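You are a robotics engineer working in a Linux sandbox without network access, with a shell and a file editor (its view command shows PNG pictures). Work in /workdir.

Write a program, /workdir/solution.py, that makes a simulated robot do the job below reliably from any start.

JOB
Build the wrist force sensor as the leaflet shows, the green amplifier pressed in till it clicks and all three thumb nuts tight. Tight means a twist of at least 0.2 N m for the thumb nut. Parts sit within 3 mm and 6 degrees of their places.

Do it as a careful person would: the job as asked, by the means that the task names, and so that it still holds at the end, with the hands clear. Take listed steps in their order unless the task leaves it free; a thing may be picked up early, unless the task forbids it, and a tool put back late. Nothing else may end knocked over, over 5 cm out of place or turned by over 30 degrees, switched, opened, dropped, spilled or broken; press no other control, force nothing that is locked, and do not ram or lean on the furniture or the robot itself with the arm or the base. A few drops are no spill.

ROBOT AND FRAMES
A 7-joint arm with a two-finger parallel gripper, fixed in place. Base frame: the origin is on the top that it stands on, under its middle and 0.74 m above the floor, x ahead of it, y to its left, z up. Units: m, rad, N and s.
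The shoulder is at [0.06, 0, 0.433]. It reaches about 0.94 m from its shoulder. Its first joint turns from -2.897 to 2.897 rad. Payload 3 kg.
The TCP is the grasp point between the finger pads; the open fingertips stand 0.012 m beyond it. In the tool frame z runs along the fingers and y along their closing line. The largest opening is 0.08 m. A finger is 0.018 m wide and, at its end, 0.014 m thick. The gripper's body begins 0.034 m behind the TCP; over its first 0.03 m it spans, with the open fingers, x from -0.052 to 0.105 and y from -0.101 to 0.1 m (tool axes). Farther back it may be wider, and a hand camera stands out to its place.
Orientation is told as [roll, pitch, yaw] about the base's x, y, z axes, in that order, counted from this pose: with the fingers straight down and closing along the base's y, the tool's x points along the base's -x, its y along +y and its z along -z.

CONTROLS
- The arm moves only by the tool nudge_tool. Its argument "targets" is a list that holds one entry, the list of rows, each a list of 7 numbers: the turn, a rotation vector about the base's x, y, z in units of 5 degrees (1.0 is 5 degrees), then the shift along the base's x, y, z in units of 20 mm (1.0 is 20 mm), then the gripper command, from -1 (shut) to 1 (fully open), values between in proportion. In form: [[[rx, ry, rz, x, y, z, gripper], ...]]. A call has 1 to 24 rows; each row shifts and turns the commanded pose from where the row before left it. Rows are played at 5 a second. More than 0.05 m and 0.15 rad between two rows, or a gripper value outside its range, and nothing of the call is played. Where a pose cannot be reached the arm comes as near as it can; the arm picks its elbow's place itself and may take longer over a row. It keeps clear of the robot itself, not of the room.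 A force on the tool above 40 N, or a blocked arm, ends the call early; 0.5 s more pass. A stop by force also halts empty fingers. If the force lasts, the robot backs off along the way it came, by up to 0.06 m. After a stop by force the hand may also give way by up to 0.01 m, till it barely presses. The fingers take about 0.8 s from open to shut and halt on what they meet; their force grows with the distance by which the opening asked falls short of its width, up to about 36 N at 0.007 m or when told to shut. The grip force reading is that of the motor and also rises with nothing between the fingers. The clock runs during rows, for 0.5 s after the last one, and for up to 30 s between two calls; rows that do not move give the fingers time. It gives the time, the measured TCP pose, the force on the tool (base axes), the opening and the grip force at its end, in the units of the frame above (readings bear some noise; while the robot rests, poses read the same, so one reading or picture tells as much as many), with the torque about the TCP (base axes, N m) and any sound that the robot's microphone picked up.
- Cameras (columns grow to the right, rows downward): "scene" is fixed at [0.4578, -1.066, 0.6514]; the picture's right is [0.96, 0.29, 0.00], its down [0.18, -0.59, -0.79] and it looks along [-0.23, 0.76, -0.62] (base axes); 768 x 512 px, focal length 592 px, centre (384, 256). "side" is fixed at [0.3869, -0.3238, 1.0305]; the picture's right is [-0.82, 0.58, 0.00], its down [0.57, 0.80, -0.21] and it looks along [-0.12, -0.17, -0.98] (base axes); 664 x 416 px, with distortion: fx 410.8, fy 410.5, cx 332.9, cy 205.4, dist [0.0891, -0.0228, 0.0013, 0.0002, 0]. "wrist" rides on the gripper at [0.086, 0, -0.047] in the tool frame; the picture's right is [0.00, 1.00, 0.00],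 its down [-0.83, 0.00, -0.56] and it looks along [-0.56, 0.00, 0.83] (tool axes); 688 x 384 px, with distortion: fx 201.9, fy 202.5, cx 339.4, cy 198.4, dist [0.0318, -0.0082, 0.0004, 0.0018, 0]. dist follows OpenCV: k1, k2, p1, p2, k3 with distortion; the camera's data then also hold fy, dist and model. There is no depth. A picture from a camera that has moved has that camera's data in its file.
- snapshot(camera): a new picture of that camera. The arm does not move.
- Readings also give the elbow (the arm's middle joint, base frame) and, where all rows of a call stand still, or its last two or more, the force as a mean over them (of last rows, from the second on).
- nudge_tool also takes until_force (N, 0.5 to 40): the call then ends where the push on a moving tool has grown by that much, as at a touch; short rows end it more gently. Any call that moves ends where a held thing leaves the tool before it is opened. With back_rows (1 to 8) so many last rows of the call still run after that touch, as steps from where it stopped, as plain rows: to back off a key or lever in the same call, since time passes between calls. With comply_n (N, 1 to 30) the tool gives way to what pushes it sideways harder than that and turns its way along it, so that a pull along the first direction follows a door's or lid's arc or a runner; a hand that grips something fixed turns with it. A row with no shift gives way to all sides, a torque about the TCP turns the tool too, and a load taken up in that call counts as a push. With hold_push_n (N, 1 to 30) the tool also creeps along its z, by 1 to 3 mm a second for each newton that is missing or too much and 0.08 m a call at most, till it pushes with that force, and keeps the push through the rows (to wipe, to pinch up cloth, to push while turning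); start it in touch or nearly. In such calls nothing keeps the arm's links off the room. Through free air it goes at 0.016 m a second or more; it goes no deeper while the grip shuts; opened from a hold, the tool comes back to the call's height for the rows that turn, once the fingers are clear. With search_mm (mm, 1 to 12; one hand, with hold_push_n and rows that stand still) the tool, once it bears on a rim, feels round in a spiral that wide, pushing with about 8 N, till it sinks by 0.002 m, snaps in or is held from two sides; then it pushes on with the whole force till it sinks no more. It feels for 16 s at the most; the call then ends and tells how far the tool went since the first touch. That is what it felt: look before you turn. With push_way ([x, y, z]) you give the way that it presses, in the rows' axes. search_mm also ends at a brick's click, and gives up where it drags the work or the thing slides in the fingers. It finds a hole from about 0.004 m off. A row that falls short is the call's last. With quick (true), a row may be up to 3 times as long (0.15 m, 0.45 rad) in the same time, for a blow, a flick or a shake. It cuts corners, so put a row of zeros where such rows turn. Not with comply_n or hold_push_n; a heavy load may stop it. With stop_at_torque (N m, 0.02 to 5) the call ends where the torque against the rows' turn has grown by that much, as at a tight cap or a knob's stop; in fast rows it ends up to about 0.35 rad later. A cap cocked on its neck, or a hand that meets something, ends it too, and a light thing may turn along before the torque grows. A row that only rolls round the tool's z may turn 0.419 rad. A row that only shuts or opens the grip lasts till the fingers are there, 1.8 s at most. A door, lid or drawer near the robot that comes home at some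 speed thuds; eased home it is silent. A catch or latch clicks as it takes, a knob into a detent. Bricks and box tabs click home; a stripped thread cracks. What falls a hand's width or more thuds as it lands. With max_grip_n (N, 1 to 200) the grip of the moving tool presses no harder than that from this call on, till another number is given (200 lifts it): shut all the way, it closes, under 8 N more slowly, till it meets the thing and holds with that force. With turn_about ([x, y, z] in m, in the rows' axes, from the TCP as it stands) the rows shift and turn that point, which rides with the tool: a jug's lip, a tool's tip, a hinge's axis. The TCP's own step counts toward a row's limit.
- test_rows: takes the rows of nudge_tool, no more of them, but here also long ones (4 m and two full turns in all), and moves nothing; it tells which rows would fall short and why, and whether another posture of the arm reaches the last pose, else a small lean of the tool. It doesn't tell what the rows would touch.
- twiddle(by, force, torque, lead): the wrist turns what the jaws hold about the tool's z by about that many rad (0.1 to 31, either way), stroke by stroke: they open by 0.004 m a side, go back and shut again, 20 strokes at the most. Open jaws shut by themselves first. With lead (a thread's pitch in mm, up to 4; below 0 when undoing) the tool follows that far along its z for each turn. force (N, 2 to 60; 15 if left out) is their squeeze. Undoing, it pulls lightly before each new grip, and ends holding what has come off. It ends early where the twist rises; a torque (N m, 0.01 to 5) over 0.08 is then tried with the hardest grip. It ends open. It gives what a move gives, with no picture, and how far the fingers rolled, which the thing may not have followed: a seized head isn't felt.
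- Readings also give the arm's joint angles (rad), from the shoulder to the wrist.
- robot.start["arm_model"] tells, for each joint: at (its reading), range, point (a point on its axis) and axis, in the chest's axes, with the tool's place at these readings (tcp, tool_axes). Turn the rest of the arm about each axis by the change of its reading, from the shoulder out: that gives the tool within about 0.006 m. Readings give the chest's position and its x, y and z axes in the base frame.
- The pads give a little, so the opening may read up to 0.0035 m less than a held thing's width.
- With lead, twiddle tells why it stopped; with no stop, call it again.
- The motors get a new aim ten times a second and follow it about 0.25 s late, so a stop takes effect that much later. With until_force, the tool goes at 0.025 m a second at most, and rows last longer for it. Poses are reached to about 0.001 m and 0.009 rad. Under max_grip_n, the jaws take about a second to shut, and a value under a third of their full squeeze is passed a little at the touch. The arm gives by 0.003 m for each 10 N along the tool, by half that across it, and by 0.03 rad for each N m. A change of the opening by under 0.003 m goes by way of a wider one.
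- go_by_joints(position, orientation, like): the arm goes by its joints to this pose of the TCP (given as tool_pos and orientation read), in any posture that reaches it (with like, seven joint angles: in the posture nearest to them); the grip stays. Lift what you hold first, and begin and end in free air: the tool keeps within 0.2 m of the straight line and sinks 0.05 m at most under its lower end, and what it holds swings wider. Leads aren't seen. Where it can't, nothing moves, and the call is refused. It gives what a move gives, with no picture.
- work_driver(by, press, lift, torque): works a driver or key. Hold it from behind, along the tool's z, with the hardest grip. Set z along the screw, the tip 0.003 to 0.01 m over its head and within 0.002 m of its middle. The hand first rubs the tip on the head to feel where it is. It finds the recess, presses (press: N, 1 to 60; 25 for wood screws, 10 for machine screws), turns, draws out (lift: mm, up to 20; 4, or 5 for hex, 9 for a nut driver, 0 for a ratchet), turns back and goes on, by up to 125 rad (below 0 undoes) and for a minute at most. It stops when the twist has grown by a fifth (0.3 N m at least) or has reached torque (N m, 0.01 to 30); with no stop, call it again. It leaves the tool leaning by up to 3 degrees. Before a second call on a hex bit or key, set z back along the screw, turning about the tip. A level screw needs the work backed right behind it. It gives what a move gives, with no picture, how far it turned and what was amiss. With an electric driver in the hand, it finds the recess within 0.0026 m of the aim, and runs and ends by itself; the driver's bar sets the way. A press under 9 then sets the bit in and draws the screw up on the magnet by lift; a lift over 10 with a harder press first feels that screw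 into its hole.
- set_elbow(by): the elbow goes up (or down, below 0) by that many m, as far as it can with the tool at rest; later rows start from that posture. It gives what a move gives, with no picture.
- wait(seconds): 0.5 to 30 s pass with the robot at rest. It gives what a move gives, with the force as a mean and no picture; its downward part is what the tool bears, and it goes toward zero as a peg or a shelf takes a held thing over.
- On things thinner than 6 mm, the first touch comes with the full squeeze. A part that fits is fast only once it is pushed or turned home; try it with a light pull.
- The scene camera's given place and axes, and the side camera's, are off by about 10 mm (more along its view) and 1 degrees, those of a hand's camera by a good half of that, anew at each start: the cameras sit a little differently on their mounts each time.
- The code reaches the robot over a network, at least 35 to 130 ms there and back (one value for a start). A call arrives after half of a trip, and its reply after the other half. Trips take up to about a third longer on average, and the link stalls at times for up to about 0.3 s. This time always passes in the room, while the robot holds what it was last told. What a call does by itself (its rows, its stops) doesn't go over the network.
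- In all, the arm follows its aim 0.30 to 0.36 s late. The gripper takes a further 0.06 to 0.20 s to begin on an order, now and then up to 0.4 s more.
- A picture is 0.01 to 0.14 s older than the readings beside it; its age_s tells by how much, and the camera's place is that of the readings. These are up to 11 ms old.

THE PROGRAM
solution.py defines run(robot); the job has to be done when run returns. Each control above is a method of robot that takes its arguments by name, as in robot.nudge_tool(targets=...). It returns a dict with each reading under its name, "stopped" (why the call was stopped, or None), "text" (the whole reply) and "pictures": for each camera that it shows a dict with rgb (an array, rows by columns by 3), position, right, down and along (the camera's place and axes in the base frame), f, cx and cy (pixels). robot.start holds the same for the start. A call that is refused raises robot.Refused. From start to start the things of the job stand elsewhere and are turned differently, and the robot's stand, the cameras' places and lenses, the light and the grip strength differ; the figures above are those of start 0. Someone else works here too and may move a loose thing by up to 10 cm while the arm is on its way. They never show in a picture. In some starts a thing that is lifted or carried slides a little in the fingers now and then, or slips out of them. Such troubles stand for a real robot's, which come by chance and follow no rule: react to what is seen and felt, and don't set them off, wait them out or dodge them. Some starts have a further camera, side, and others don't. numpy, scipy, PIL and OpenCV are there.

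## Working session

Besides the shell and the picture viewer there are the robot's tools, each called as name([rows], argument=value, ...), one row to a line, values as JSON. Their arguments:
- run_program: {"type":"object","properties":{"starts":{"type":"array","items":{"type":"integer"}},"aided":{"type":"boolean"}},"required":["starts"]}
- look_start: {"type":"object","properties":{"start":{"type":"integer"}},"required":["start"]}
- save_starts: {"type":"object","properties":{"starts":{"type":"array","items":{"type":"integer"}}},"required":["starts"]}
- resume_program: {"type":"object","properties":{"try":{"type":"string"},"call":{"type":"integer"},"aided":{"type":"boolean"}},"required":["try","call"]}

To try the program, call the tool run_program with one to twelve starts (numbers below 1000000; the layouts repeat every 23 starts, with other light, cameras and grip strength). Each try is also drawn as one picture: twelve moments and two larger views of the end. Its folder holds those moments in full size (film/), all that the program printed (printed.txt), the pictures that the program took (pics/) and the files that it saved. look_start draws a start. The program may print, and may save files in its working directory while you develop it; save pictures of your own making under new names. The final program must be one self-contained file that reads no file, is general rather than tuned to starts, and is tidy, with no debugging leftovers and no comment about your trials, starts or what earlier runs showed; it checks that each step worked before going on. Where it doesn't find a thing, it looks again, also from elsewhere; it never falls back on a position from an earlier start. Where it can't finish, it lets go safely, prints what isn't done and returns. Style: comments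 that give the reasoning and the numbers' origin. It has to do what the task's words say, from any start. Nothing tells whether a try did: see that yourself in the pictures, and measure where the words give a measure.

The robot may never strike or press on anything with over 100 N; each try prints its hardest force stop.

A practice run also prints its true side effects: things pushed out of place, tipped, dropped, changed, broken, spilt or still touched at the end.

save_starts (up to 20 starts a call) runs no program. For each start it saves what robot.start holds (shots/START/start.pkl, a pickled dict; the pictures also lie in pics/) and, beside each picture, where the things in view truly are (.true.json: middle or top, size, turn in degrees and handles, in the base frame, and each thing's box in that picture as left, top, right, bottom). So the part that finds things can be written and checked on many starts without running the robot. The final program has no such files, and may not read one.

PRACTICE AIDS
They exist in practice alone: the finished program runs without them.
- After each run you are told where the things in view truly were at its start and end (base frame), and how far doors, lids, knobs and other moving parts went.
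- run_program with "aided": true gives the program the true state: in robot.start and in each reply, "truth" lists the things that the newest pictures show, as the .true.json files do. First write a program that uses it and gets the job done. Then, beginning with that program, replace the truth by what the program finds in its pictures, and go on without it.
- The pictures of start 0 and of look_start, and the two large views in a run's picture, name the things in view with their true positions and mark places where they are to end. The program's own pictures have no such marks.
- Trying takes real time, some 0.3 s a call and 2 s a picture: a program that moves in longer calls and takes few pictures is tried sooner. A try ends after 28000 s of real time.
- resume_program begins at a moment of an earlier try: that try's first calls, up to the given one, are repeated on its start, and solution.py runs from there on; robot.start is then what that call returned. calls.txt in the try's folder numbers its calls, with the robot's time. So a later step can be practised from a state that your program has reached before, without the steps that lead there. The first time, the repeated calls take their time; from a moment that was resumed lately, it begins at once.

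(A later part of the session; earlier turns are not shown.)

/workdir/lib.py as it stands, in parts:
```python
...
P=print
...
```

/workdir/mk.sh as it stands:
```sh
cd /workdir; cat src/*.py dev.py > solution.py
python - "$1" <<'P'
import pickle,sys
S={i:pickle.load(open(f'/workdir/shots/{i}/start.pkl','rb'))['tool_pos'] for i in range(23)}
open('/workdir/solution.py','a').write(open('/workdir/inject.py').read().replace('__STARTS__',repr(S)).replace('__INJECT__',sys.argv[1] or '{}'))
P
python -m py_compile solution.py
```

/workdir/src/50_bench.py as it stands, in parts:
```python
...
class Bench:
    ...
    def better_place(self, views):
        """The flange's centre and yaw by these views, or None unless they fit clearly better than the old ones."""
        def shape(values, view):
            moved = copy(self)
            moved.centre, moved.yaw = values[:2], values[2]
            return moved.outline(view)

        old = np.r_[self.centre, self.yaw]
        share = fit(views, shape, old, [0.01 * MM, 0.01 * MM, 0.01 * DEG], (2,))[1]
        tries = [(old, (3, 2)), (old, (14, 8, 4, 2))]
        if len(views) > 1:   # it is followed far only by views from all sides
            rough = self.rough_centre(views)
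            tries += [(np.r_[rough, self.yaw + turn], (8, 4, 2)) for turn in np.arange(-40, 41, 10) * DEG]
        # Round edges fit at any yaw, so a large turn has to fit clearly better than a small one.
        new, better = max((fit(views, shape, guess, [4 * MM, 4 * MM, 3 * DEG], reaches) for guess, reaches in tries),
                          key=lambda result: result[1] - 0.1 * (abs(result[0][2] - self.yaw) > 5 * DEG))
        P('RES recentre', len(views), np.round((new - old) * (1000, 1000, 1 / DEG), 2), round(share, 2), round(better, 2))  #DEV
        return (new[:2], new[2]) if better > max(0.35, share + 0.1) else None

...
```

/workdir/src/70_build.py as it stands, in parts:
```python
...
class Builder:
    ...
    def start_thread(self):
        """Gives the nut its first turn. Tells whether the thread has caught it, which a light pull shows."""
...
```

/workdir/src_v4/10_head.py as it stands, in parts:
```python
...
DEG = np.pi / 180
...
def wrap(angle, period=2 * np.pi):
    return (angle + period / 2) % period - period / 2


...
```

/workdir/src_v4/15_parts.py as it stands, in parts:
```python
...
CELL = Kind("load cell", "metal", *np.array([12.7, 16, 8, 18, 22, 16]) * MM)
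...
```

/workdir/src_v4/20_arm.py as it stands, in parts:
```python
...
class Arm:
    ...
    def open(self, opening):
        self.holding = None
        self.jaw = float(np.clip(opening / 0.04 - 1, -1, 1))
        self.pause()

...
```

```bash
cd /workdir; cat src/45_stray.py src/60_plan.py; cat inject.py dev.py; cat t48.py; cat brief.py
```

```text
# ---------------------------------------------------------------- parts that lie anyhow

def outline_pixels(view, part):
    return cv2.convexHull(view.project(part.points).astype(np.float32))[:, 0]


class Evidence:
    """What some views say of a part of one colour that is none of the known ones.

    Each view has four layers. The first two are above zero where the picture suits the part's plain surface
    and its markings, the third is the strength of edges, and the last is one. All are zero where the hand or
    a known part of that colour shows.
    """

    def __init__(self, views, kind, known):
        self.views, self.layers = views, []
        for view in views:
            plain = colour_masks(view)[kind.colour]
            if kind is NUT:   # a shadow is dark as well, so only the blackest counts, and the pixel that blur takes off
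                core = (view.bright < -1.6) & (view.green < 0.05) | (view.bright < -0.3) & (view.green < -0.1)
                plain = cv2.dilate((core & (abs(view.warm) < 0.25)).astype(np.uint8), np.ones((3, 3))) > 0
            marked = (view.bright < -0.3) & ~plain
            if kind is AMPLIFIER:   # its chip is small enough to take on some green from round it
                marked = (view.bright < -0.3) & (view.green < 0.3)
            if kind is CELL:   # much else is of metal, but nothing else is red, so the band counts double
                marked = (view.warm > 0.3) & (view.green < -0.25)
            plain = plain & ~marked if kind is CELL else plain
            slope = np.sqrt(sum(cv2.Sobel(view.even, -1, *way) ** 2 for way in ((0, 1), (1, 0))).mean(2)) / 8
            layers = np.dstack([2.0 * plain + marked * (kind is CELL) - 1, (2.0 * marked - 1) * (1 + (kind is CELL)),
                                slope / (slope + 10), np.ones_like(slope)]).astype(np.float32)
            free = np.ones(plain.shape, np.uint8)
            free[int(view.finger_row):] = 0
            for part in known:
                if part.kind.colour == kind.colour:
                    cv2.fillConvexPoly(free, np.rint(outline_pixels(view, part)).astype(np.int32), 0)
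            self.layers.append(layers * cv2.erode(free, np.ones((3, 3)))[..., None])

    def weigh(self, kind, middles, axes):
        """For each pose: the area that suits the part less that which does not, the area seen, and its edges' strength."""
        def turned(vectors):
            return vectors @ axes.transpose(0, 2, 1)

        (places, normals, marks), (edges, before, after) = skin(kind), rims(kind)
        places, edges = turned(places) + middles[:, None], turned(edges) + middles[:, None]
        normals, before, after = turned(normals), turned(before), turned(after)
        suits = seen = strength = length = 1e-9
        for view, layers in zip(self.views, self.layers):
            rays, values = view.place - places, view.sample(layers, places)
            area = (normals * rays).sum(2).clip(0) / np.linalg.norm(rays, axis=2) ** 3
            suits += (area * np.where(marks, values[..., 1], values[..., 0])).sum(1)
            seen += (area * values[..., 3]).sum(1)
            rays, values = view.place - edges, view.sample(layers, edges)
            facing = ((before * rays).sum(2) > 0) | ((after * rays).sum(2) > 0)
            strength += (facing * values[..., 2]).sum(1)
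            length += (facing * values[..., 3]).sum(1)
        return suits, seen, strength / length

    def likeness(self, part):
        """1 where the part shows just so; less where it does not, or where its colour goes on all round it."""
        suits, seen, _ = self.weigh(part.kind, part.middle[None], part.axes[None])
        return float(suits[0] / seen[0]) if seen[0] > 1e-3 else -1.0

    def halo(self, part):
        """How much of the part's colour lies round it as well, as round a patch of something larger."""
        around = []
        for view, layers in zip(self.views, self.layers):
            rim = outline_pixels(view, part)
            outward = rim - rim.mean(0)
            size = np.linalg.norm(outward, axis=1, keepdims=True) + 1e-6
            around.append(read_pixels(layers, rim + outward * (0.2 + 3 / size)))
        around = np.concatenate(around)
        return around[:, 0].clip(0).sum() / max(1, around[:, 3].sum())

    def spots(self, kind, centre, reach, bench):
        """The likeliest middles round centre: where all views show the part's colour, on the bench or the sensor."""
        cell = (6 if kind in LARGE else 3) * MM
        radius = np.linalg.norm(level_grid((0, 0), 2 * np.ceil(kind.radius / cell) * cell, cell, 0), axis=2) / kind.radius
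        body, around = (radius < 1) & (radius > 0.8 * (kind is RING)), (radius > 1.4) & (radius < 2)
        grids = np.array([level_grid(centre, reach, cell, z) for z in kind.height / 2 + np.arange(0, 90, 10) * MM])
        shown = sum(view.sample(layers[..., :1 + (kind is CELL)].clip(0).sum(2), grids)
                    for view, layers in zip(self.views, self.layers))
        score = np.array([cv2.filter2D(level, -1, body / body.sum() - around / around.sum()) for level in shown])
        aside = np.linalg.norm(grids[..., :2] - bench.centre, axis=3)
        score[(aside > RIM_R) & (grids[..., 2] > grids[0, ..., 2]) | (aside < DISC_R) & (grids[..., 2] < bench.deck)] = 0
        spots = []
        while len(spots) < 4 and score.max() > 0.3:
            spots.append(grids.reshape(-1, 3)[score.argmax()])
            score[:, np.linalg.norm(grids[0, ..., :2] - spots[-1][:2], axis=2) < 2 * kind.radius] = 0
        return spots

    def best_pose(self, kind, spot, bench):
        """Tries many poses round the spot, then ever closer ones round the better of them. Gives merit and part.

        Things come to rest low, so height counts against a pose. A part and the same part upside down look
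        much alike, so poses are also tried turned over.
        """
        random = np.random.default_rng(0)
        axes = Rotation.random(1500, random_state=random)
        if kind in LARGE:   # they do not fall far enough to end on edge
            axes = Rotation.from_rotvec(random.normal(0, 0.15, (300, 3)))
        middles = spot + random.normal(0, 2 * MM, (len(axes), 3))
        usual = None
        for spread in np.geomspace(1, 0.06, 16):
            matrices = axes.as_matrix()
            depth = -(matrices[:, 2] @ rims(kind)[0].T).min(1)
            aside = np.linalg.norm(middles[:, :2] - bench.centre, axis=1)
            aloft = np.maximum(middles[:, 2], depth + bench.deck * (aside < DISC_R))
            middles[:, 2] = np.where(aside < RIM_R + 0.7 * kind.radius, aloft, depth)   # else it rests on the bench
            suits, seen, edges = self.weigh(kind, middles, matrices)
            usual = usual or np.median(seen)
            merit = suits / usual + 4 * edges - 0.4 * depth / kind.radius
            order = np.argsort(-merit)
            best = Part(kind, middles[order[0]], matrices[order[0]])
            parents = np.repeat(order[:max(4, int(50 * spread))], int(250 / max(4, 50 * spread)))
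            change = random.normal(0, spread, (len(parents), 6)) * (np.arange(len(parents)) > 0)[:, None]
            over = (random.random(len(parents)) < 0.2) & change.any(1) & (kind not in LARGE)
            axes = (Rotation.from_rotvec(change[:, 3:] * 3 * MM / kind.radius) * axes[parents]
                    * Rotation.from_euler("x", over * np.pi))
            middles = middles[parents] + change[:, :3] * 2.5 * MM
        return suits[order[0]] * edges[order[0]], best


def locate(views, kind, centre, reach, bench):
    """A part of this kind round the centre that is none of the known ones, however it lies, or None."""
    evidence = Evidence(views, kind, bench.known())
    rivals = (CAP, BUSH) if kind in (CAP, BUSH) else (kind,)
    parts = [max((evidence.best_pose(rival, spot, bench) for rival in rivals), key=lambda pose: pose[0])[1]
             for spot in evidence.spots(kind, centre, reach, bench)]
    # The real part scores 0.6 or more. Where some other thing stood from the start, a likeness must be better.
    scores = [(evidence.likeness(part) - evidence.halo(part) - 0.3 * bench.intrusion(part.points * (1, 1, 0)))
              * (part.kind is kind) for part in parts]
    P('RES locate', kind.name, [(p.kind.name[-4:], np.round(p.middle * 1000, 1).tolist(), round(p.tilt / DEG), round(float(s), 2)) for p, s in zip(parts, scores)])  #DEV
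    if max(scores, default=0) < 0.4:
        return None
    part = parts[np.argmax(scores)]
    if kind is NUT and part.middle[2] > NUT_HOME + 4 * MM:   # only a stud holds it so high, and that upright
        return Part(kind, part.middle, np.eye(3), np.inf)
    over = kind is BUSH and part.tilt > 90 * DEG   # a bush is the same either way up
    return Part(kind, part.middle, part.axes * (1, -1, -1) if over else part.axes, np.inf)


# ---------------------------------------------------------------- choosing grasps and ways

# Leaning farther either way, the camera or the hand's back would reach the bench before the fingers.
LEANS = np.array([-25, -15, 0, 15, 30, 40, 50]) * DEG


@dataclass
class Grasp:
    tcp: np.ndarray
    yaw: float
    lean: float
    width: float
    slack: float    # between each open finger and the part
    cost: float = 0.0
    joints: np.ndarray = None

    @property
    def axes(self):
        return attitude(self.yaw, self.lean)

    @property
    def opening(self):
        return self.width + 2 * self.slack

    @property
    def hover(self):
        """Where the hand comes in from, along the fingers, and takes its close look."""
        return self.tcp - self.axes[:, 2] * (max(HOVER_Z - self.tcp[2], 0.04) if self.lean == 0 else 0.09)

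    def is_like(self, other):
        return apart(self.tcp, other.tcp) < 8 * MM and abs(wrap(self.yaw - other.yaw)) < 20 * DEG


def tilts(axis):
    """How far a held part, with this axis in the tool's frame, is off upright at each of the leans."""
    return np.arccos(np.clip(attitude(0 * LEANS, LEANS)[:, 2] @ axis, -1, 1))


def closing_yaws(part):
    """The hand's yaws at which the pads meet the part squarely."""
    kind, axis = part.kind, part.axes[:, 2]
    if kind is AMPLIFIER:
        return [bearing((0, 0), face) + turn for face in part.axes.T if abs(face[2]) < 0.4
                for turn in (-90 * DEG, 90 * DEG)]
    if kind is PLATE and part.stands:   # so that the fingers end up at least 20 degrees from every stud
        return part.yaw + np.add.outer(np.arange(0, 360, 60), (-10, 0, 10)).ravel() * DEG
    yaws = bearing((0, 0), axis) + np.arange(0, 360, 15) * DEG
    along = abs(axis[:2] @ heading(yaws + 90 * DEG))
    return yaws[(along < 0.18) | (along > 0.98)]


def grasps(part, lean):
    """Every way of taking the part with this lean: by its usual place if it is about upright, else by its middle."""
    kind = part.kind
    upright = part.tilt < 30 * DEG
    # The point 7 mm behind the fingertips goes on the part; their lowest corner sets the height.
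    corner = 7 * MM * np.cos(lean) + 9 * MM * abs(np.sin(lean))
    for yaw in closing_yaws(part):
        axes = attitude(yaw, lean)
        if upright:
            tips = part.middle + (kind.grip - kind.height / 2) * part.axes[:, 2]
            anchor, width = tips + corner / part.axes[2, 2] * part.axes[:, 2], kind.width
        else:
            spread = part.points @ axes[:, 1]
            anchor, width = part.middle + (corner - 5 * MM) * UP, np.ptp(spread)
            anchor += ((spread.max() + spread.min()) / 2 - anchor @ axes[:, 1]) * axes[:, 1]
        for side in (1, -1) if kind is RING else (0,):   # the ring is taken by its wall
            tcp = anchor - (TIP - 7 * MM) * axes[:, 2] - side * RING_WALL * axes[:, 1]
            for slack in (5 * MM, 2.5 * MM):
                yield Grasp(tcp, yaw, lean, width, slack, cost=0.3 * (slack < 3 * MM))


def rate(bench, grasp, part=None):
    """Adds the cost of tight quarters to the grasp. Tells whether the hand fits in at all."""
    way = np.linspace(grasp.tcp, grasp.hover, 7)[[0, 1, 2, 4, 6], None]
    fingers, body, camera = ((piece @ grasp.axes.T + way).reshape(-1, 3)
                             for piece in (finger_points(grasp.opening), HAND_BODY, HAND_CAMERA))
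    bulk = np.concatenate([body, camera])
    room = min(stand_distance(body).min() - KEEP_OFF, stand_distance(np.r_[camera, fingers]).min() - 4 * MM,
               bulk[:, 2].min())
    if room > 1.5 * MM:
        room = min(room, bench.clearance(fingers, part), bench.clearance(bulk) - 2 * MM)
    grasp.cost += max(0, 1 - room / (10 * MM)) * 3 + 30 * bench.intrusion(bulk)
    return room > 1.5 * MM


def plan_grasp(bench, arm, part, yaw):
    """The best grasp within reach, or None.

    A standing part is taken with the hand upright if that fits in, as it must else be set down and taken
    again. A fallen one is taken so that leaning the hand the other way will bring it most nearly upright.
    Of grasps that are much alike, that one wins which is nearest to this yaw and to where the hand is.
    """
    upright = part.stands or part.tilt < 3 * DEG
    options = [grasp for lean in LEANS for grasp in grasps(part, lean)]
    for grasp in options:
        grasp.cost += 0.1 * abs(wrap(grasp.yaw - yaw)) + 0.4 * (apart(grasp.hover, arm.aim) > 0.02) + abs(grasp.lean)
        grasp.cost += 5 * (grasp.lean != 0) if upright else 10 * tilts(grasp.axes.T @ part.axes[:, 2]).min()
        grasp.cost += 20 * sum(map(grasp.is_like, bench.failed))
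    best = None
    for grasp in sorted(options, key=lambda grasp: grasp.cost):
        least = best.cost if best else np.inf
        if grasp.cost < least and rate(bench, grasp, part) and grasp.cost < least:
            grasp.joints = arm.kinematics.posture((grasp.hover, grasp.tcp), grasp.axes)
            if grasp.joints is not None and grasp.cost + rolled(grasp.joints) < least:
                grasp.cost += rolled(grasp.joints)
                best = grasp
    return best


def resting_places(bench, arm, held):
    """Poses in which the hand can put down what it holds, the most nearly upright ones first."""
    yaws = yaw_and_lean(arm.axes)[0] + np.array([0, 45, -45, 90, -90, 135, -135, 180]) * DEG
    for lean in LEANS[np.argsort(tilts(held.axes[:, 2]))[:3]]:
        lowest = (np.concatenate([held.points, finger_points(arm.width)]) @ attitude(0, lean)[2]).min()
        for _, xy in zip(range(8), bench.free_spots(held.kind, arm.at[:2])):
            for yaw in yaws:
                place = Grasp(point(xy - attitude(yaw, lean)[:2] @ held.middle, -lowest), yaw, lean, arm.width, 6 * MM)
                if rate(bench, place) and place.cost < 2.6:
                    place.joints = arm.kinematics.posture((place.hover, place.tcp), place.axes)
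                    if place.joints is not None:
                        yield place


def load_points(arm, held):
    return np.concatenate([hand_points(arm.width), held.points])


def margin_for(kind):
    """A part may slide 4 mm down the fingers; tilting by 5 degrees, a large one dips by 5 mm more."""
    return (12 if kind in LARGE else 6) * MM


def low_way(bench, arm, held, tcp, axes):
    """Poses that carry the held part, as low as is safe, to above this pose; or None.

    A part that slips from low down lands upright and near by. On the sensor it would be hard to get at, so
    the way keeps outside it, with the turn of the hand, and comes in from the nearest side.
    """
    step, radius = 18 * MM, RIM_R + held.kind.radius + 20 * MM
    start, goal = (arm.aim + arm.aim_axes @ held.middle)[:2], (tcp + axes @ held.middle)[:2]

    def outside(xy):
        side = xy if apart(xy, bench.centre) > 10 * MM else start
        return bench.centre + max(radius, apart(xy, bench.centre)) * heading(bearing(bench.centre, side))

    first, last = yaw_and_lean(arm.aim_axes), yaw_and_lean(axes)
    direct = arc(SHOULDER, outside(start), outside(goal), step)
    within = np.flatnonzero(np.linalg.norm(direct - bench.centre, axis=1) < radius - 5 * MM)
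    for long_way in (False, True)[:1 + bool(len(within))]:
        way = direct
        if len(within):
            detour = arc(bench.centre, outside(direct[within[0]]), outside(direct[within[-1]]), step, long_way)
            way = np.concatenate([direct[:within[0]], detour, direct[within[-1] + 1:]])
        out, inward = arc(SHOULDER, start, way[0], step)[:-1], arc(SHOULDER, way[-1], goal, step)[1:]
        turn = wrap(last - first)
        for turn in (turn, turn - (np.copysign(2 * np.pi, turn[0]), 0)):
            shares = np.linspace(0, 1, max(2, len(way), int(abs(turn).max() / 0.12) + 1))
            places = np.transpose([np.interp(shares, np.linspace(0, 1, len(way)), way[:, i]) for i in (0, 1)])
            places = np.concatenate([out, places, inward])
            attitudes = attitude(*(first + np.r_[[0] * len(out), shares, [1] * len(inward)][:, None] * turn).T)
            tcps = np.c_[places - attitudes[:, :2] @ held.middle, np.zeros(len(places))]
            points = np.einsum("nij,mj->nmi", attitudes, load_points(arm, held)) + tcps[:, None]
            heights = bench.lift_needed(points, margin_for(held.kind))
            # The arm lags by two rows and cuts corners, so it is to be up that long before and after each obstacle.
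            rows = np.arange(len(heights))
            tcps[:, 2] = (heights - step * (abs(rows[:, None] - rows) - 2).clip(0)).max(1)
            tcps[:, 2] = np.maximum(tcps[:, 2], arm.aim[2] - step * rows)
            poses = list(zip(tcps, attitudes))
            if arm.kinematics.chain(poses + [(tcp, axes)], arm.joints) is not None:
                return poses
    return None

STARTS=__STARTS__
INJECT=__INJECT__
def start_no(robot):
    for i,p in STARTS.items():
        if np.abs(np.array(robot.start['tool_pos'])-p).max()<0.0006: return i
class DevBuilder(Builder):
    def setup(s, seed, styles):
        s.rng=np.random.default_rng(seed); s.styles=styles; s.todo=None
    def install(s, kind, number):
        s.todo=s.rng.choice(s.styles)
        if kind in LARGE and s.todo=='tumble': s.todo='low'
        P('RES ---- step',kind.name,number,s.todo)
        Builder.install(s,kind,number)
    def drop(s):
        a=s.arm; a.holding=None; a.jaw=float(np.clip((a.width+0.012)/0.04-1,-1,1)); a.pause(); a.jaw=-1.0; a.pause(); raise Dropped
    def insert(s, seat):
        a=s.arm; todo,s.todo=s.todo,None
        if todo=='offset':
            d=s.rng.uniform(1.5,3.2)*MM*np.r_[heading(s.rng.uniform(0,7)),0]; P('RES inject offset',d*1000); s.held=Part(s.held.kind,s.held.middle+d,s.held.axes)
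        if todo in ('low','sensor','tumble'):
            s.lift()
            for yaw in sorted(hand_yaws(seat, s.held), key=lambda yaw: abs(wrap(yaw - yaw_and_lean(a.aim_axes)[0]))):
                way=low_way(s.bench,a,s.held,seat.middle-attitude(yaw)@s.held.middle,attitude(yaw))
                if way: break
            if way:
                n=len(way)-int(s.rng.integers(0,4)) if todo=='sensor' else int(s.rng.integers(1,max(2,len(way)-5)))
                a.follow(way[:n],step=0.026)
                if todo=='tumble':
                    a.rise(0.1); a.move(a.aim,attitude(yaw_and_lean(a.aim_axes)[0],s.rng.choice([-50,50,60])*DEG))
                s.drop()
        return Builder.insert(s,seat)
def dev_builder(robot):
    i=start_no(robot); P('RES start',i)
    if i not in INJECT: return Builder(robot)
    b=DevBuilder(robot); b.setup(i+INJECT.get('seed',0),INJECT[i]); return b
import glob as _glob
def _resume_survey(s):
    ds=[_pk.load(open(f,'rb')) for f in _glob.glob('/workdir/bench_*.pkl')]
    d=min(ds,key=lambda d:apart(d['centre'],s.arm.at)+np.abs(d.get('_key',0)))
    b=s.bench=Bench(d['centre'],d['yaw']); b.__dict__.update(d); s.mount=d['_mount']
    b.fitted=list(STEPS[:RESUME]); left=[k for k,_ in STEPS[RESUME:]]
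    b.parts=[standing(KINDS[k],xy) for k,xy in d['_parts'] if KINDS[k] in left]
    s.arm.kinematics.open_side=polar(b.centre)[1]; s.arm.snapped=True; s.arm.open(0.034)
RESUME=INJECT.get('resume')
if RESUME:
    Builder.survey=_resume_survey; _inst=Builder.install
    Builder.install=lambda s,k,n: None if (k,n) in s.bench.fitted else _inst(s,k,n)
if 'exp' in INJECT: exec(open('/workdir/'+INJECT['exp']).read())


# ---- DEV
import pickle as _pk, time as _time
_T0 = _time.time()
_OUT = open('out.txt', 'w')
def P(*x): print(*x, file=_OUT, flush=True)
_STD = ('time','tool_pos','orientation','ft_force','torque','gripper_width','finger_force','joint angles','elbow','chest position','chest axes',"joints allow a turn about the tool's z of",'stops so far','mean force')
class _Rec:
    def __init__(s, robot): s._r = robot; s.start = robot.start; s.Refused = robot.Refused; s.log = []; s.f = open('calls.pkl', 'wb'); _pk.dump(robot.start, s.f); s.n = 0
    def __getattr__(s, name):
        fn = getattr(s._r, name)
        def call(**kw):
            s.n += 1
            try: r = fn(**kw)
            except s.Refused as e:
                P(' #%d' % s.n, name, 'REFUSED', e); _pk.dump((name, kw, e.args), s.f); raise
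            _pk.dump((name, kw, r), s.f); s.f.flush()
            if name == 'snapshot': s.last_snap = r
            if r.get('time', 0) > CAPTIME: raise RuntimeError('dev time cap')
            if 'tool_pos' in r:
                ex = [l for l in r['text'].split('\n') if l.split(':')[0] not in _STD and 'changed by as much' not in l]
                P(' #%d' % s.n, name[:5], r['time'], '(%d)' % (_time.time() - _T0), np.round(np.array(r['tool_pos']) * 1000, 1).tolist(), np.round(np.degrees(r['orientation']), 1).tolist(), 'F', r.get('mean force', r['ft_force']), 'w', round(r['gripper_width'] * 1000, 1), 'q', np.round(r['joint angles'], 1).tolist(), 'STOP' if r['stopped'] else '', *ex)
            elif name != 'snapshot': P(' #%d' % s.n, name, r['text'])
            else: P(' #%d' % s.n, 'snap', kw['camera'])
            return r
        return call

NAMES={'amplifier module':AMPLIFIER,'load cell':CELL,'load cap':CAP,'housing ring':RING,'tool plate':PLATE,'preload bush':BUSH,'thumb nut':NUT}
def things(r):
    T=r.get('truth') or []
    return T['things'] if isinstance(T,dict) else T
def truth_of(B, part):
    c=[t for t in things(B.robot.last_snap) if NAMES.get(t['name']) is part.kind]
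    if c:
        t=min(c,key=lambda t:np.linalg.norm(np.array(t['centre'])-part.middle)); P('RES truth',t['centre'],'tilt',t['tilt'],'yaw',t['yaw'],'found',np.round(part.middle,4),round(part.tilt/DEG))
def nut_yaws(B):
    T=things(B.arm.reading); out=[]
    for n in range(3):
        c=[t['yaw'] for t in T if t['name']=='thumb nut' and apart(t['centre'],B.bench.seat(NUT,n).xy)<0.015]
        out.append(c[0] if c else None)
    return out,[(t['centre'][:2],t['yaw']) for t in T if t['name']=='sensor flange']
def twist_check(B):
    if (NUT,2) not in B.bench.fitted or not TWISTCHECK: return
    a=B.arm
    for n in range(3):
        seat=B.bench.seat(NUT,n); ax=attitude(polar(seat.xy)[1]+1); tcp=point(seat.xy,NUT_HOME+NUT.grip+TIP); up=point(tcp,TRAVEL_Z)
        a.open(0.034); B.travel(up,ax,a.kinematics.posture((up,tcp),ax)); a.move(tcp,step=0.005,until_force=TOUCH); a.grip(FIRM); out=[]
        for _ in range(12):
            a.roll(0.02,0.02); out.append(a.reading['torque'][2])
            if abs(a.reading['torque'][2])>0.36: break
        P('RES static twist',n,out); a.open(0.034); a.rise(TRAVEL_Z)
TWISTCHECK=False
CAPTIME=3000
from lib import *
import lib,re
def sets(run):
    N=numbered(run); b,_,m=survey(run); sn=[]
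    for l in open(f'runs/{run}/out.txt'):
        if 'snap wrist' in l: sn.append(int(l.split()[0][1:]))
        elif l.startswith('RES fitted'):
            k=[k for k in KINDS if k.name in l][0]
            if (k,int(l.split()[-2])) not in b.fitted: b.fitted.append((k,int(l.split()[-2])))
            b.parts=[p for p in b.parts if p.kind is not k or k not in LARGE]
        elif l.startswith('RES locate') or l.startswith('RES recentre 4'):
            ks=sn[-4:]; sn=[]
            if len(ks)==4: yield l[:14],ks,[mkview(*N[x][:2],m) for x in ks],b,[N[x][2] for x in ks],np.mean([N[x][1]['tool_pos'] for x in ks],axis=0)
lib.P=lambda *a:print('     ',*a[2:])
for run in sys.argv[1:]:
    for what,ks,views,b,T,c in sets(run):
        fl=[u for t in T for u in (t['things'] if isinstance(t,dict) else t or []) if u['name']=='sensor flange']
        if c[2]>0.2 or not fl or apart(c,fl[0]['centre'])>0.125: continue
        t0=time.time(); r=b.rough_centre(views)
        print(run[4:],what,ks[0],'fitted',len(b.fitted),'looked %.0f off; moved'%(apart(c,fl[0]['centre'])*1000),np.round((fl[0]['centre'][:2]-b.centre)*1000),round(wrap((fl[0]['yaw']-90)*DEG-b.yaw)/DEG),'rough err',np.round((r-fl[0]['centre'][:2])*1000))
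        b.better_place(views); print('      %.1fs'%(time.time()-t0))
import sys,re
for r in sys.argv[1:]:
    out=[]; 
    for l in open(f'/workdir/runs/{r}/out.txt'):
        if l.startswith('RES fitted'): out.append(l.split()[-3][:4]+'@'+l.split()[-1].split('.')[0])
        elif l.startswith('RES DROPPED'): out.append('DROP')
        elif l.startswith('RES locate'): out.append('loc')
        elif l.startswith('RES put down'): out.append('put')
        elif l.startswith('RES search'): out.append('srch')
        elif l.startswith('RES high way'): out.append('HIGH')
        elif l.startswith('RES recentre') and l.split()[2]!='1': out.append('RECENTRE')
        elif l.startswith('RES parts'): out.append('n='+l.split()[2])
        elif 'REFUSED' in l: out.append('REFUSED')
        elif 'out of reach' in l: out.append('OOR')
        elif 'STOP' in l and 'go_by' in l: out.append('JSTOP')
    print(r,' '.join(out))
```

```bash
cd /workdir; python - <<'E'
p='src/50_bench.py'; s=open(p).read()
old="""        P('RES recentre'"""
new="""        if (CELL, 0) not in self.fitted:   # the socket alone looks the same after a quarter turn
            new[2] = self.yaw + wrap(new[2] - self.yaw, 90 * DEG)
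        P('RES recentre'"""
assert s.count(old)==1
open(p,'w').write(s.replace(old,new))
E
cat lib.py | head -60; ls runs | tail -30
```

```text
import glob,pickle,json,time,sys
exec(''.join(open(f).read() for f in sorted(glob.glob('/workdir/src/*.py'))))
from mont import mont
P=print
def start(i): return pickle.load(open(f'/workdir/shots/{i}/start.pkl','rb'))
def calls(run):
    f=open(f'/workdir/runs/{run}/calls.pkl','rb'); out=[pickle.load(f)]
    while True:
        try: out.append(pickle.load(f))
        except (EOFError,pickle.UnpicklingError): return out
def bgr(v): return np.ascontiguousarray(v.rgb[:,:,::-1]).astype(np.uint8)
FLT={i:(0.235,-0.395) for i in range(23)}; FLT.update({2:(.395,.235),19:(.395,.235),18:(.345,.285),6:(.395,.185),4:(.355,-.285),9:(.355,-.285),21:(.355,-.285)})
def snaps(run):
    out=[]; last=None
    for c in calls(run)[1:]:
        if c[0]=='snapshot': out.append((c[2]['pictures'][c[1]['camera']],last,c[2].get('truth')))
        elif isinstance(c[2],dict) and 'tool_pos' in c[2]: last=c[2]
    return out
def mkview(p,last,mount):
    axes=Rotation.from_euler('xyz',last['orientation']).as_matrix()@FINGERS_DOWN
    return View(p,mount,np.array(last['tool_pos'])+axes@(11*MM,0,TIP+2*MM))
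def numbered(run):
    out={}; last=None
    for n,c in enumerate(calls(run)[1:],1):
        if c[0]=='snapshot': out[n]=(c[2]['pictures'][c[1]['camera']],last,c[2].get('truth'))
        elif isinstance(c[2],dict) and 'tool_pos' in c[2]: last=c[2]
    return out
def survey(run):
    views=[mkview(p,l,np.zeros(6)) for p,l,t in snaps(run)[:8]]
    c,yaw,m=calibrate(views,np.array(FLT[int(run.split('start')[1])%23]))
    b=Bench(c,yaw)
    for v in views: b.notice(v)
    b.map_clutter(views)
    return b,views,m
def crop(v,p,half=30,k=5,gain=1.6):
    u,w=v.project(np.array(p)).astype(int); im=cv2.copyMakeBorder(bgr(v),half*4,half*4,half*4,half*4,0)
    u,w=np.clip(u,-2*half,688+2*half),np.clip(w,-2*half,384+2*half)
    return cv2.resize(np.clip(im[w+3*half:w+5*half,u+3*half:u+5*half]*gain,0,255).astype(np.uint8),None,fx=k,fy=k,interpolation=cv2.INTER_CUBIC)
020_start14
020_start16
020_start18
020_start19
020_start21
020_start22
021_start16
022_start16
023_start16
024_start16
025_start46
025_start47
025_start49
025_start51
025_start53
025_start56
025_start61
025_start66
026_start71
026_start73
026_start75
026_start77
026_start78
026_start80
026_start81
026_start82
026_start83
026_start86
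026_start88
026_start89
```

```bash
cd /workdir; python - <<'E'
p='inject.py'; s=open(p).read()
s=s.replace("""    def drop(s):""","""    def start_thread(s):
        r=Builder.start_thread(s)
        if s.lie: s.lie=False; P('RES inject notcaught',r); return False
        return r
    def drop(s):""")
s=s.replace("""        P('RES ---- step'""","""        s.lie = s.todo=='notcaught'
        P('RES ---- step'""")
open(p,'w').write(s)
E
sh mk.sh "{20:['notcaught'],19:['tumble','none','none','sensor','offset'],7:['notcaught','low','none','none'],'seed':5}"
```

```text
(no output)
```

run_program(starts=[20,19,7,89,112,111], aided=true)

```text
start 20: the program ran to its end; ended at 1753 s after 905 calls; force stops 1, the hardest at 40 N; side effects: none; picture: runs/027_start20/film.png
truly, at the start (base frame, m): load cell middle [0.385, -0.598, 0.013], turned 171.0 degrees; load cap middle [0.314, -0.023, 0.006], turned -50.0 degrees; preload bush middle [0.093, -0.436, 0.008], turned 47.0 degrees; load cell middle [0.312, -0.206, 0.013], turned 150.0 degrees; load cap middle [0.394, -0.088, 0.006], turned 145.0 degrees; preload bush middle [0.113, -0.352, 0.008], turned 2.0 degrees; load cell middle [0.334, -0.285, 0.013], turned -154.0 degrees; load cap middle [0.337, -0.415, 0.006], turned 77.0 degrees; preload bush middle [0.153, -0.296, 0.008], turned -42.0 degrees; housing ring middle [0.284, -0.548, 0.015], turned -97.0 degrees; tool plate middle [0.097, -0.554, 0.011], turned 93.0 degrees; amplifier module middle [0.404, -0.36, 0.008], turned 77.0 degrees; thumb nut middle [0.067, -0.264, 0.008], turned 98.0 degrees; thumb nut middle [0.037, -0.385, 0.008], turned -93.0 degrees; thumb nut middle [0.21, -0.251, 0.008], turned -46.0 degrees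; sensor flange middle [0.235, -0.395, 0.039], turned 90.0 degrees
truly, at the end (base frame, m): load cell middle [0.254, -0.426, 0.028], turned 170.0 degrees; load cap middle [0.254, -0.426, 0.04], turned -42.0 degrees; preload bush middle [0.215, -0.43, 0.06], turned 46.0 degrees; load cell middle [0.197, -0.394, 0.028], turned 165.0 degrees; load cap middle [0.197, -0.395, 0.04], turned 115.0 degrees; preload bush middle [0.214, -0.357, 0.061], turned -75.0 degrees; load cell middle [0.253, -0.36, 0.028], turned -141.0 degrees; load cap middle [0.253, -0.361, 0.04], turned 107.0 degrees; preload bush middle [0.277, -0.393, 0.061], turned -24.0 degrees; housing ring middle [0.235, -0.393, 0.031], turned -100.0 degrees; tool plate middle [0.236, -0.394, 0.057], turned 90.0 degrees; amplifier module middle [0.234, -0.394, 0.03], turned 90.0 degrees; thumb nut middle [0.214, -0.43, 0.076], turned 77.0 degrees; thumb nut middle [0.213, -0.357, 0.076], turned -166.0 degrees; thumb nut middle [0.276, -0.393, 0.076], turned 154.0 degrees; sensor flange middle [0.234, -0.394, 0.039], turned 90.0 degrees

start 19: the program ran to its end; ended at 1947 s after 1074 calls; force stops 0; side effects: none; picture: runs/027_start19/film.png
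truly, at the start (base frame, m): load cell middle [0.442, 0.119, 0.013], turned 21.0 degrees; load cap middle [0.051, 0.395, 0.006], turned -148.0 degrees; preload bush middle [0.245, 0.071, 0.008], turned -97.0 degrees; load cell middle [0.261, 0.289, 0.013], turned 15.0 degrees; load cap middle [0.215, 0.295, 0.006], turned -74.0 degrees; preload bush middle [0.439, 0.397, 0.008], turned -163.0 degrees; load cell middle [0.179, 0.388, 0.013], turned -1.0 degrees; load cap middle [0.004, 0.224, 0.006], turned -71.0 degrees; preload bush middle [0.259, 0.207, 0.008], turned -20.0 degrees; housing ring middle [0.562, 0.365, 0.015], turned -10.0 degrees; tool plate middle [0.556, 0.204, 0.011], turned -101.0 degrees; amplifier module middle [0.382, 0.125, 0.008], turned -103.0 degrees; thumb nut middle [0.305, 0.345, 0.008], turned 118.0 degrees; thumb nut middle [0.099, 0.296, 0.008], turned 135.0 degrees; thumb nut middle [0.379, 0.051, 0.008], turned -107.0 degrees; force sensor leaflet middle [0.374, -0.093, 0.133], turned -177.0 degrees
truly, at the end (base frame, m): load cell middle [0.362, 0.253, 0.028], turned 20.0 degrees; load cap middle [0.395, 0.196, 0.04], turned -178.0 degrees; preload bush middle [0.43, 0.213, 0.061], turned -100.0 degrees; load cell middle [0.395, 0.196, 0.028], turned -151.0 degrees; load cap middle [0.362, 0.253, 0.04], turned -17.0 degrees; preload bush middle [0.358, 0.214, 0.061], turned -166.0 degrees; load cell middle [0.428, 0.253, 0.028], turned 90.0 degrees; load cap middle [0.428, 0.253, 0.04], turned -72.0 degrees; preload bush middle [0.394, 0.277, 0.06], turned 6.0 degrees; housing ring middle [0.395, 0.234, 0.031], turned -12.0 degrees; tool plate middle [0.395, 0.234, 0.057], turned -61.0 degrees; amplifier module middle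 [0.395, 0.235, 0.03], turned -90.0 degrees; thumb nut middle [0.358, 0.214, 0.076], turned 53.0 degrees; thumb nut middle [0.431, 0.213, 0.076], turned 179.0 degrees; thumb nut middle [0.395, 0.277, 0.076], turned -20.0 degrees; sensor flange middle [0.395, 0.235, 0.039], turned 180.0 degrees

start 7: the program ran to its end; ended at 1519 s after 807 calls; force stops 0; side effects: none; picture: runs/027_start7/film.png
truly, at the start (base frame, m): load cell middle [0.278, -0.154, 0.013], turned -52.0 degrees; load cap middle [0.085, -0.433, 0.006], turned 40.0 degrees; preload bush middle [0.134, -0.427, 0.008], turned -39.0 degrees; load cell middle [0.401, -0.437, 0.013], turned -29.0 degrees; load cap middle [0.226, -0.153, 0.006], turned 71.0 degrees; preload bush middle [0.372, -0.087, 0.008], turned -17.0 degrees; load cell middle [0.225, -0.284, 0.013], turned -83.0 degrees; load cap middle [0.326, -0.462, 0.006], turned 2.0 degrees; preload bush middle [0.173, -0.187, 0.008], turned 117.0 degrees; housing ring middle [0.314, -0.577, 0.015], turned 90.0 degrees; tool plate middle [0.156, -0.553, 0.011], turned 85.0 degrees; amplifier module middle [0.373, -0.339, 0.008], turned 79.0 degrees; thumb nut middle [0.281, -0.261, 0.008], turned -146.0 degrees; thumb nut middle [0.366, -0.255, 0.008], turned -65.0 degrees; thumb nut middle [0.118, -0.372, 0.008], turned -7.0 degrees; sensor flange middle [0.235, -0.395, 0.039], turned 90.0 degrees
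truly, at the end (base frame, m): load cell middle [0.253, -0.427, 0.028], turned -49.0 degrees; load cap middle [0.197, -0.394, 0.04], turned 40.0 degrees; preload bush middle [0.277, -0.394, 0.061], turned -39.0 degrees; load cell middle [0.197, -0.394, 0.028], turned -43.0 degrees; load cap middle [0.253, -0.427, 0.04], turned 176.0 degrees; preload bush middle [0.215, -0.43, 0.06], turned -18.0 degrees; load cell middle [0.253, -0.361, 0.028], turned -107.0 degrees; load cap middle [0.253, -0.36, 0.04], turned -28.0 degrees; preload bush middle [0.214, -0.357, 0.061], turned 130.0 degrees; housing ring middle [0.235, -0.395, 0.031], turned 89.0 degrees; tool plate middle [0.236, -0.395, 0.057], turned 90.0 degrees; thumb nut middle [0.214, -0.358, 0.076], turned -124.0 degrees; thumb nut middle [0.214, -0.431, 0.076], turned -90.0 degrees; thumb nut middle [0.277, -0.394, 0.076], turned -124.0 degrees; sensor flange middle [0.235, -0.394, 0.039], turned 90.0 degrees; tennis ball middle [0.262, -0.713, 0.037], turned 70.0 degrees

start 89: the program ran to its end; ended at 1603 s after 842 calls; force stops 0; side effects: none; picture: runs/027_start89/film.png
truly, at the start (base frame, m): load cell middle [0.385, -0.598, 0.013], turned 171.0 degrees; load cap middle [0.314, -0.023, 0.006], turned -50.0 degrees; preload bush middle [0.093, -0.436, 0.008], turned 47.0 degrees; load cell middle [0.312, -0.206, 0.013], turned 150.0 degrees; load cap middle [0.394, -0.088, 0.006], turned 145.0 degrees; preload bush middle [0.113, -0.352, 0.008], turned 2.0 degrees; load cell middle [0.334, -0.285, 0.013], turned -154.0 degrees; load cap middle [0.337, -0.415, 0.006], turned 77.0 degrees; preload bush middle [0.153, -0.296, 0.008], turned -42.0 degrees; housing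 ring middle [0.284, -0.548, 0.015], turned -97.0 degrees; tool plate middle [0.097, -0.554, 0.011], turned 93.0 degrees; amplifier module middle [0.404, -0.36, 0.008], turned 77.0 degrees; thumb nut middle [0.067, -0.264, 0.008], turned 98.0 degrees; thumb nut middle [0.037, -0.385, 0.008], turned -93.0 degrees; thumb nut middle [0.21, -0.251, 0.008], turned -46.0 degrees; sensor flange middle [0.235, -0.395, 0.039], turned 90.0 degrees
truly, at the end (base frame, m): load cell middle [0.253, -0.425, 0.028], turned 172.0 degrees; load cap middle [0.254, -0.426, 0.04], turned -48.0 degrees; preload bush middle [0.215, -0.43, 0.06], turned 45.0 degrees; load cell middle [0.195, -0.394, 0.028], turned 166.0 degrees; load cap middle [0.195, -0.394, 0.04], turned 161.0 degrees; preload bush middle [0.277, -0.393, 0.061], turned 1.0 degrees; load cell middle [0.252, -0.36, 0.028], turned -154.0 degrees; load cap middle [0.252, -0.36, 0.04], turned 108.0 degrees; preload bush middle [0.213, -0.357, 0.061], turned -90.0 degrees; housing ring middle [0.234, -0.394, 0.031], turned -99.0 degrees; tool plate middle [0.234, -0.393, 0.057], turned 91.0 degrees; amplifier module middle [0.234, -0.394, 0.03], turned 91.0 degrees; thumb nut middle [0.214, -0.43, 0.076], turned 87.0 degrees; thumb nut middle [0.212, -0.358, 0.076], turned -160.0 degrees; thumb nut middle [0.276, -0.393, 0.076], turned -34.0 degrees; sensor flange middle [0.234, -0.394, 0.039], turned 91.0 degrees

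start 112: the program ran to its end; ended at 1246 s after 688 calls; force stops 0; side effects: none; picture: runs/027_start112/film.png
truly, at the start (base frame, m): load cell middle [0.385, -0.598, 0.013], turned 171.0 degrees; load cap middle [0.314, -0.023, 0.006], turned -50.0 degrees; preload bush middle [0.093, -0.436, 0.008], turned 47.0 degrees; load cell middle [0.312, -0.206, 0.013], turned 150.0 degrees; load cap middle [0.394, -0.088, 0.006], turned 145.0 degrees; preload bush middle [0.113, -0.352, 0.008], turned 2.0 degrees; load cell middle [0.334, -0.285, 0.013], turned -154.0 degrees; load cap middle [0.337, -0.415, 0.006], turned 77.0 degrees; preload bush middle [0.153, -0.296, 0.008], turned -42.0 degrees; housing ring middle [0.284, -0.548, 0.015], turned -97.0 degrees; tool plate middle [0.097, -0.554, 0.011], turned 93.0 degrees; amplifier module middle [0.404, -0.36, 0.008], turned 77.0 degrees; thumb nut middle [0.067, -0.264, 0.008], turned 98.0 degrees; thumb nut middle [0.037, -0.385, 0.008], turned -93.0 degrees; thumb nut middle [0.21, -0.251, 0.008], turned -46.0 degrees; force sensor leaflet middle [-0.109, -0.368, 0.133], turned 88.0 degrees
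truly, at the end (base frame, m): load cell middle [0.254, -0.427, 0.028], turned 170.0 degrees; load cap middle [0.254, -0.428, 0.04], turned -49.0 degrees; preload bush middle [0.215, -0.432, 0.06], turned 37.0 degrees; load cell middle [0.197, -0.396, 0.028], turned -14.0 degrees; load cap middle [0.198, -0.395, 0.04], turned 115.0 degrees; preload bush middle [0.215, -0.359, 0.061], turned -77.0 degrees; load cell middle [0.253, -0.362, 0.028], turned -154.0 degrees; load cap middle [0.254, -0.363, 0.04], turned 107.0 degrees; preload bush middle [0.278, -0.395, 0.061], turned -24.0 degrees; housing ring middle [0.235, -0.394, 0.031], turned -101.0 degrees; tool plate middle [0.236, -0.396, 0.057], turned 90.0 degrees; amplifier module middle [0.235, -0.395, 0.03], turned 90.0 degrees; thumb nut middle [0.214, -0.432, 0.076], turned 100.0 degrees; thumb nut middle [0.214, -0.359, 0.076], turned -154.0 degrees; thumb nut middle [0.277, -0.395, 0.076], turned -156.0 degrees; sensor flange middle [0.235, -0.395, 0.039], turned 90.0 degrees

start 111: the program ran to its end; ended at 1270 s after 714 calls; force stops 0; side effects: none; picture: runs/027_start111/film.png
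truly, at the start (base frame, m): load cell middle [0.442, 0.12, 0.013], turned 21.0 degrees; load cap middle [0.051, 0.395, 0.006], turned -148.0 degrees; preload bush middle [0.245, 0.071, 0.008], turned -97.0 degrees; load cell middle [0.261, 0.289, 0.013], turned 15.0 degrees; load cap middle [0.215, 0.295, 0.006], turned -74.0 degrees; preload bush middle [0.439, 0.397, 0.008], turned -163.0 degrees; load cell middle [0.179, 0.388, 0.013], turned -1.0 degrees; load cap middle [0.004, 0.224, 0.006], turned -71.0 degrees; preload bush middle [0.259, 0.207, 0.008], turned -20.0 degrees; housing ring middle [0.562, 0.365, 0.015], turned -10.0 degrees; tool plate middle [0.556, 0.204, 0.011], turned -101.0 degrees; amplifier module middle [0.382, 0.125, 0.008], turned -103.0 degrees; thumb nut middle [0.305, 0.345, 0.008], turned 118.0 degrees; thumb nut middle [0.099, 0.296, 0.008], turned 135.0 degrees; thumb nut middle [0.379, 0.051, 0.008], turned -107.0 degrees; sensor flange middle [0.395, 0.235, 0.039], turned 180.0 degrees
truly, at the end (base frame, m): load cell middle [0.362, 0.253, 0.028], turned 20.0 degrees; load cap middle [0.395, 0.197, 0.04], turned 167.0 degrees; preload bush middle [0.43, 0.213, 0.061], turned -55.0 degrees; load cell middle [0.395, 0.197, 0.028], turned -149.0 degrees; load cap middle [0.362, 0.253, 0.04], turned -105.0 degrees; preload bush middle [0.358, 0.214, 0.06], turned -166.0 degrees; load cell middle [0.428, 0.253, 0.028], turned 2.0 degrees; load cap middle [0.428, 0.253, 0.04], turned -73.0 degrees; preload bush middle [0.394, 0.277, 0.061], turned 9.0 degrees; housing ring middle [0.395, 0.235, 0.031], turned -12.0 degrees; tool plate middle [0.394, 0.234, 0.057], turned -61.0 degrees; amplifier module middle [0.395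, 0.235, 0.03], turned -90.0 degrees; thumb nut middle [0.395, 0.277, 0.076], turned -86.0 degrees; thumb nut middle [0.431, 0.214, 0.076], turned -165.0 degrees; thumb nut middle [0.358, 0.214, 0.076], turned 4.0 degrees; sensor flange middle [0.395, 0.235, 0.039], turned -180.0 degrees
```

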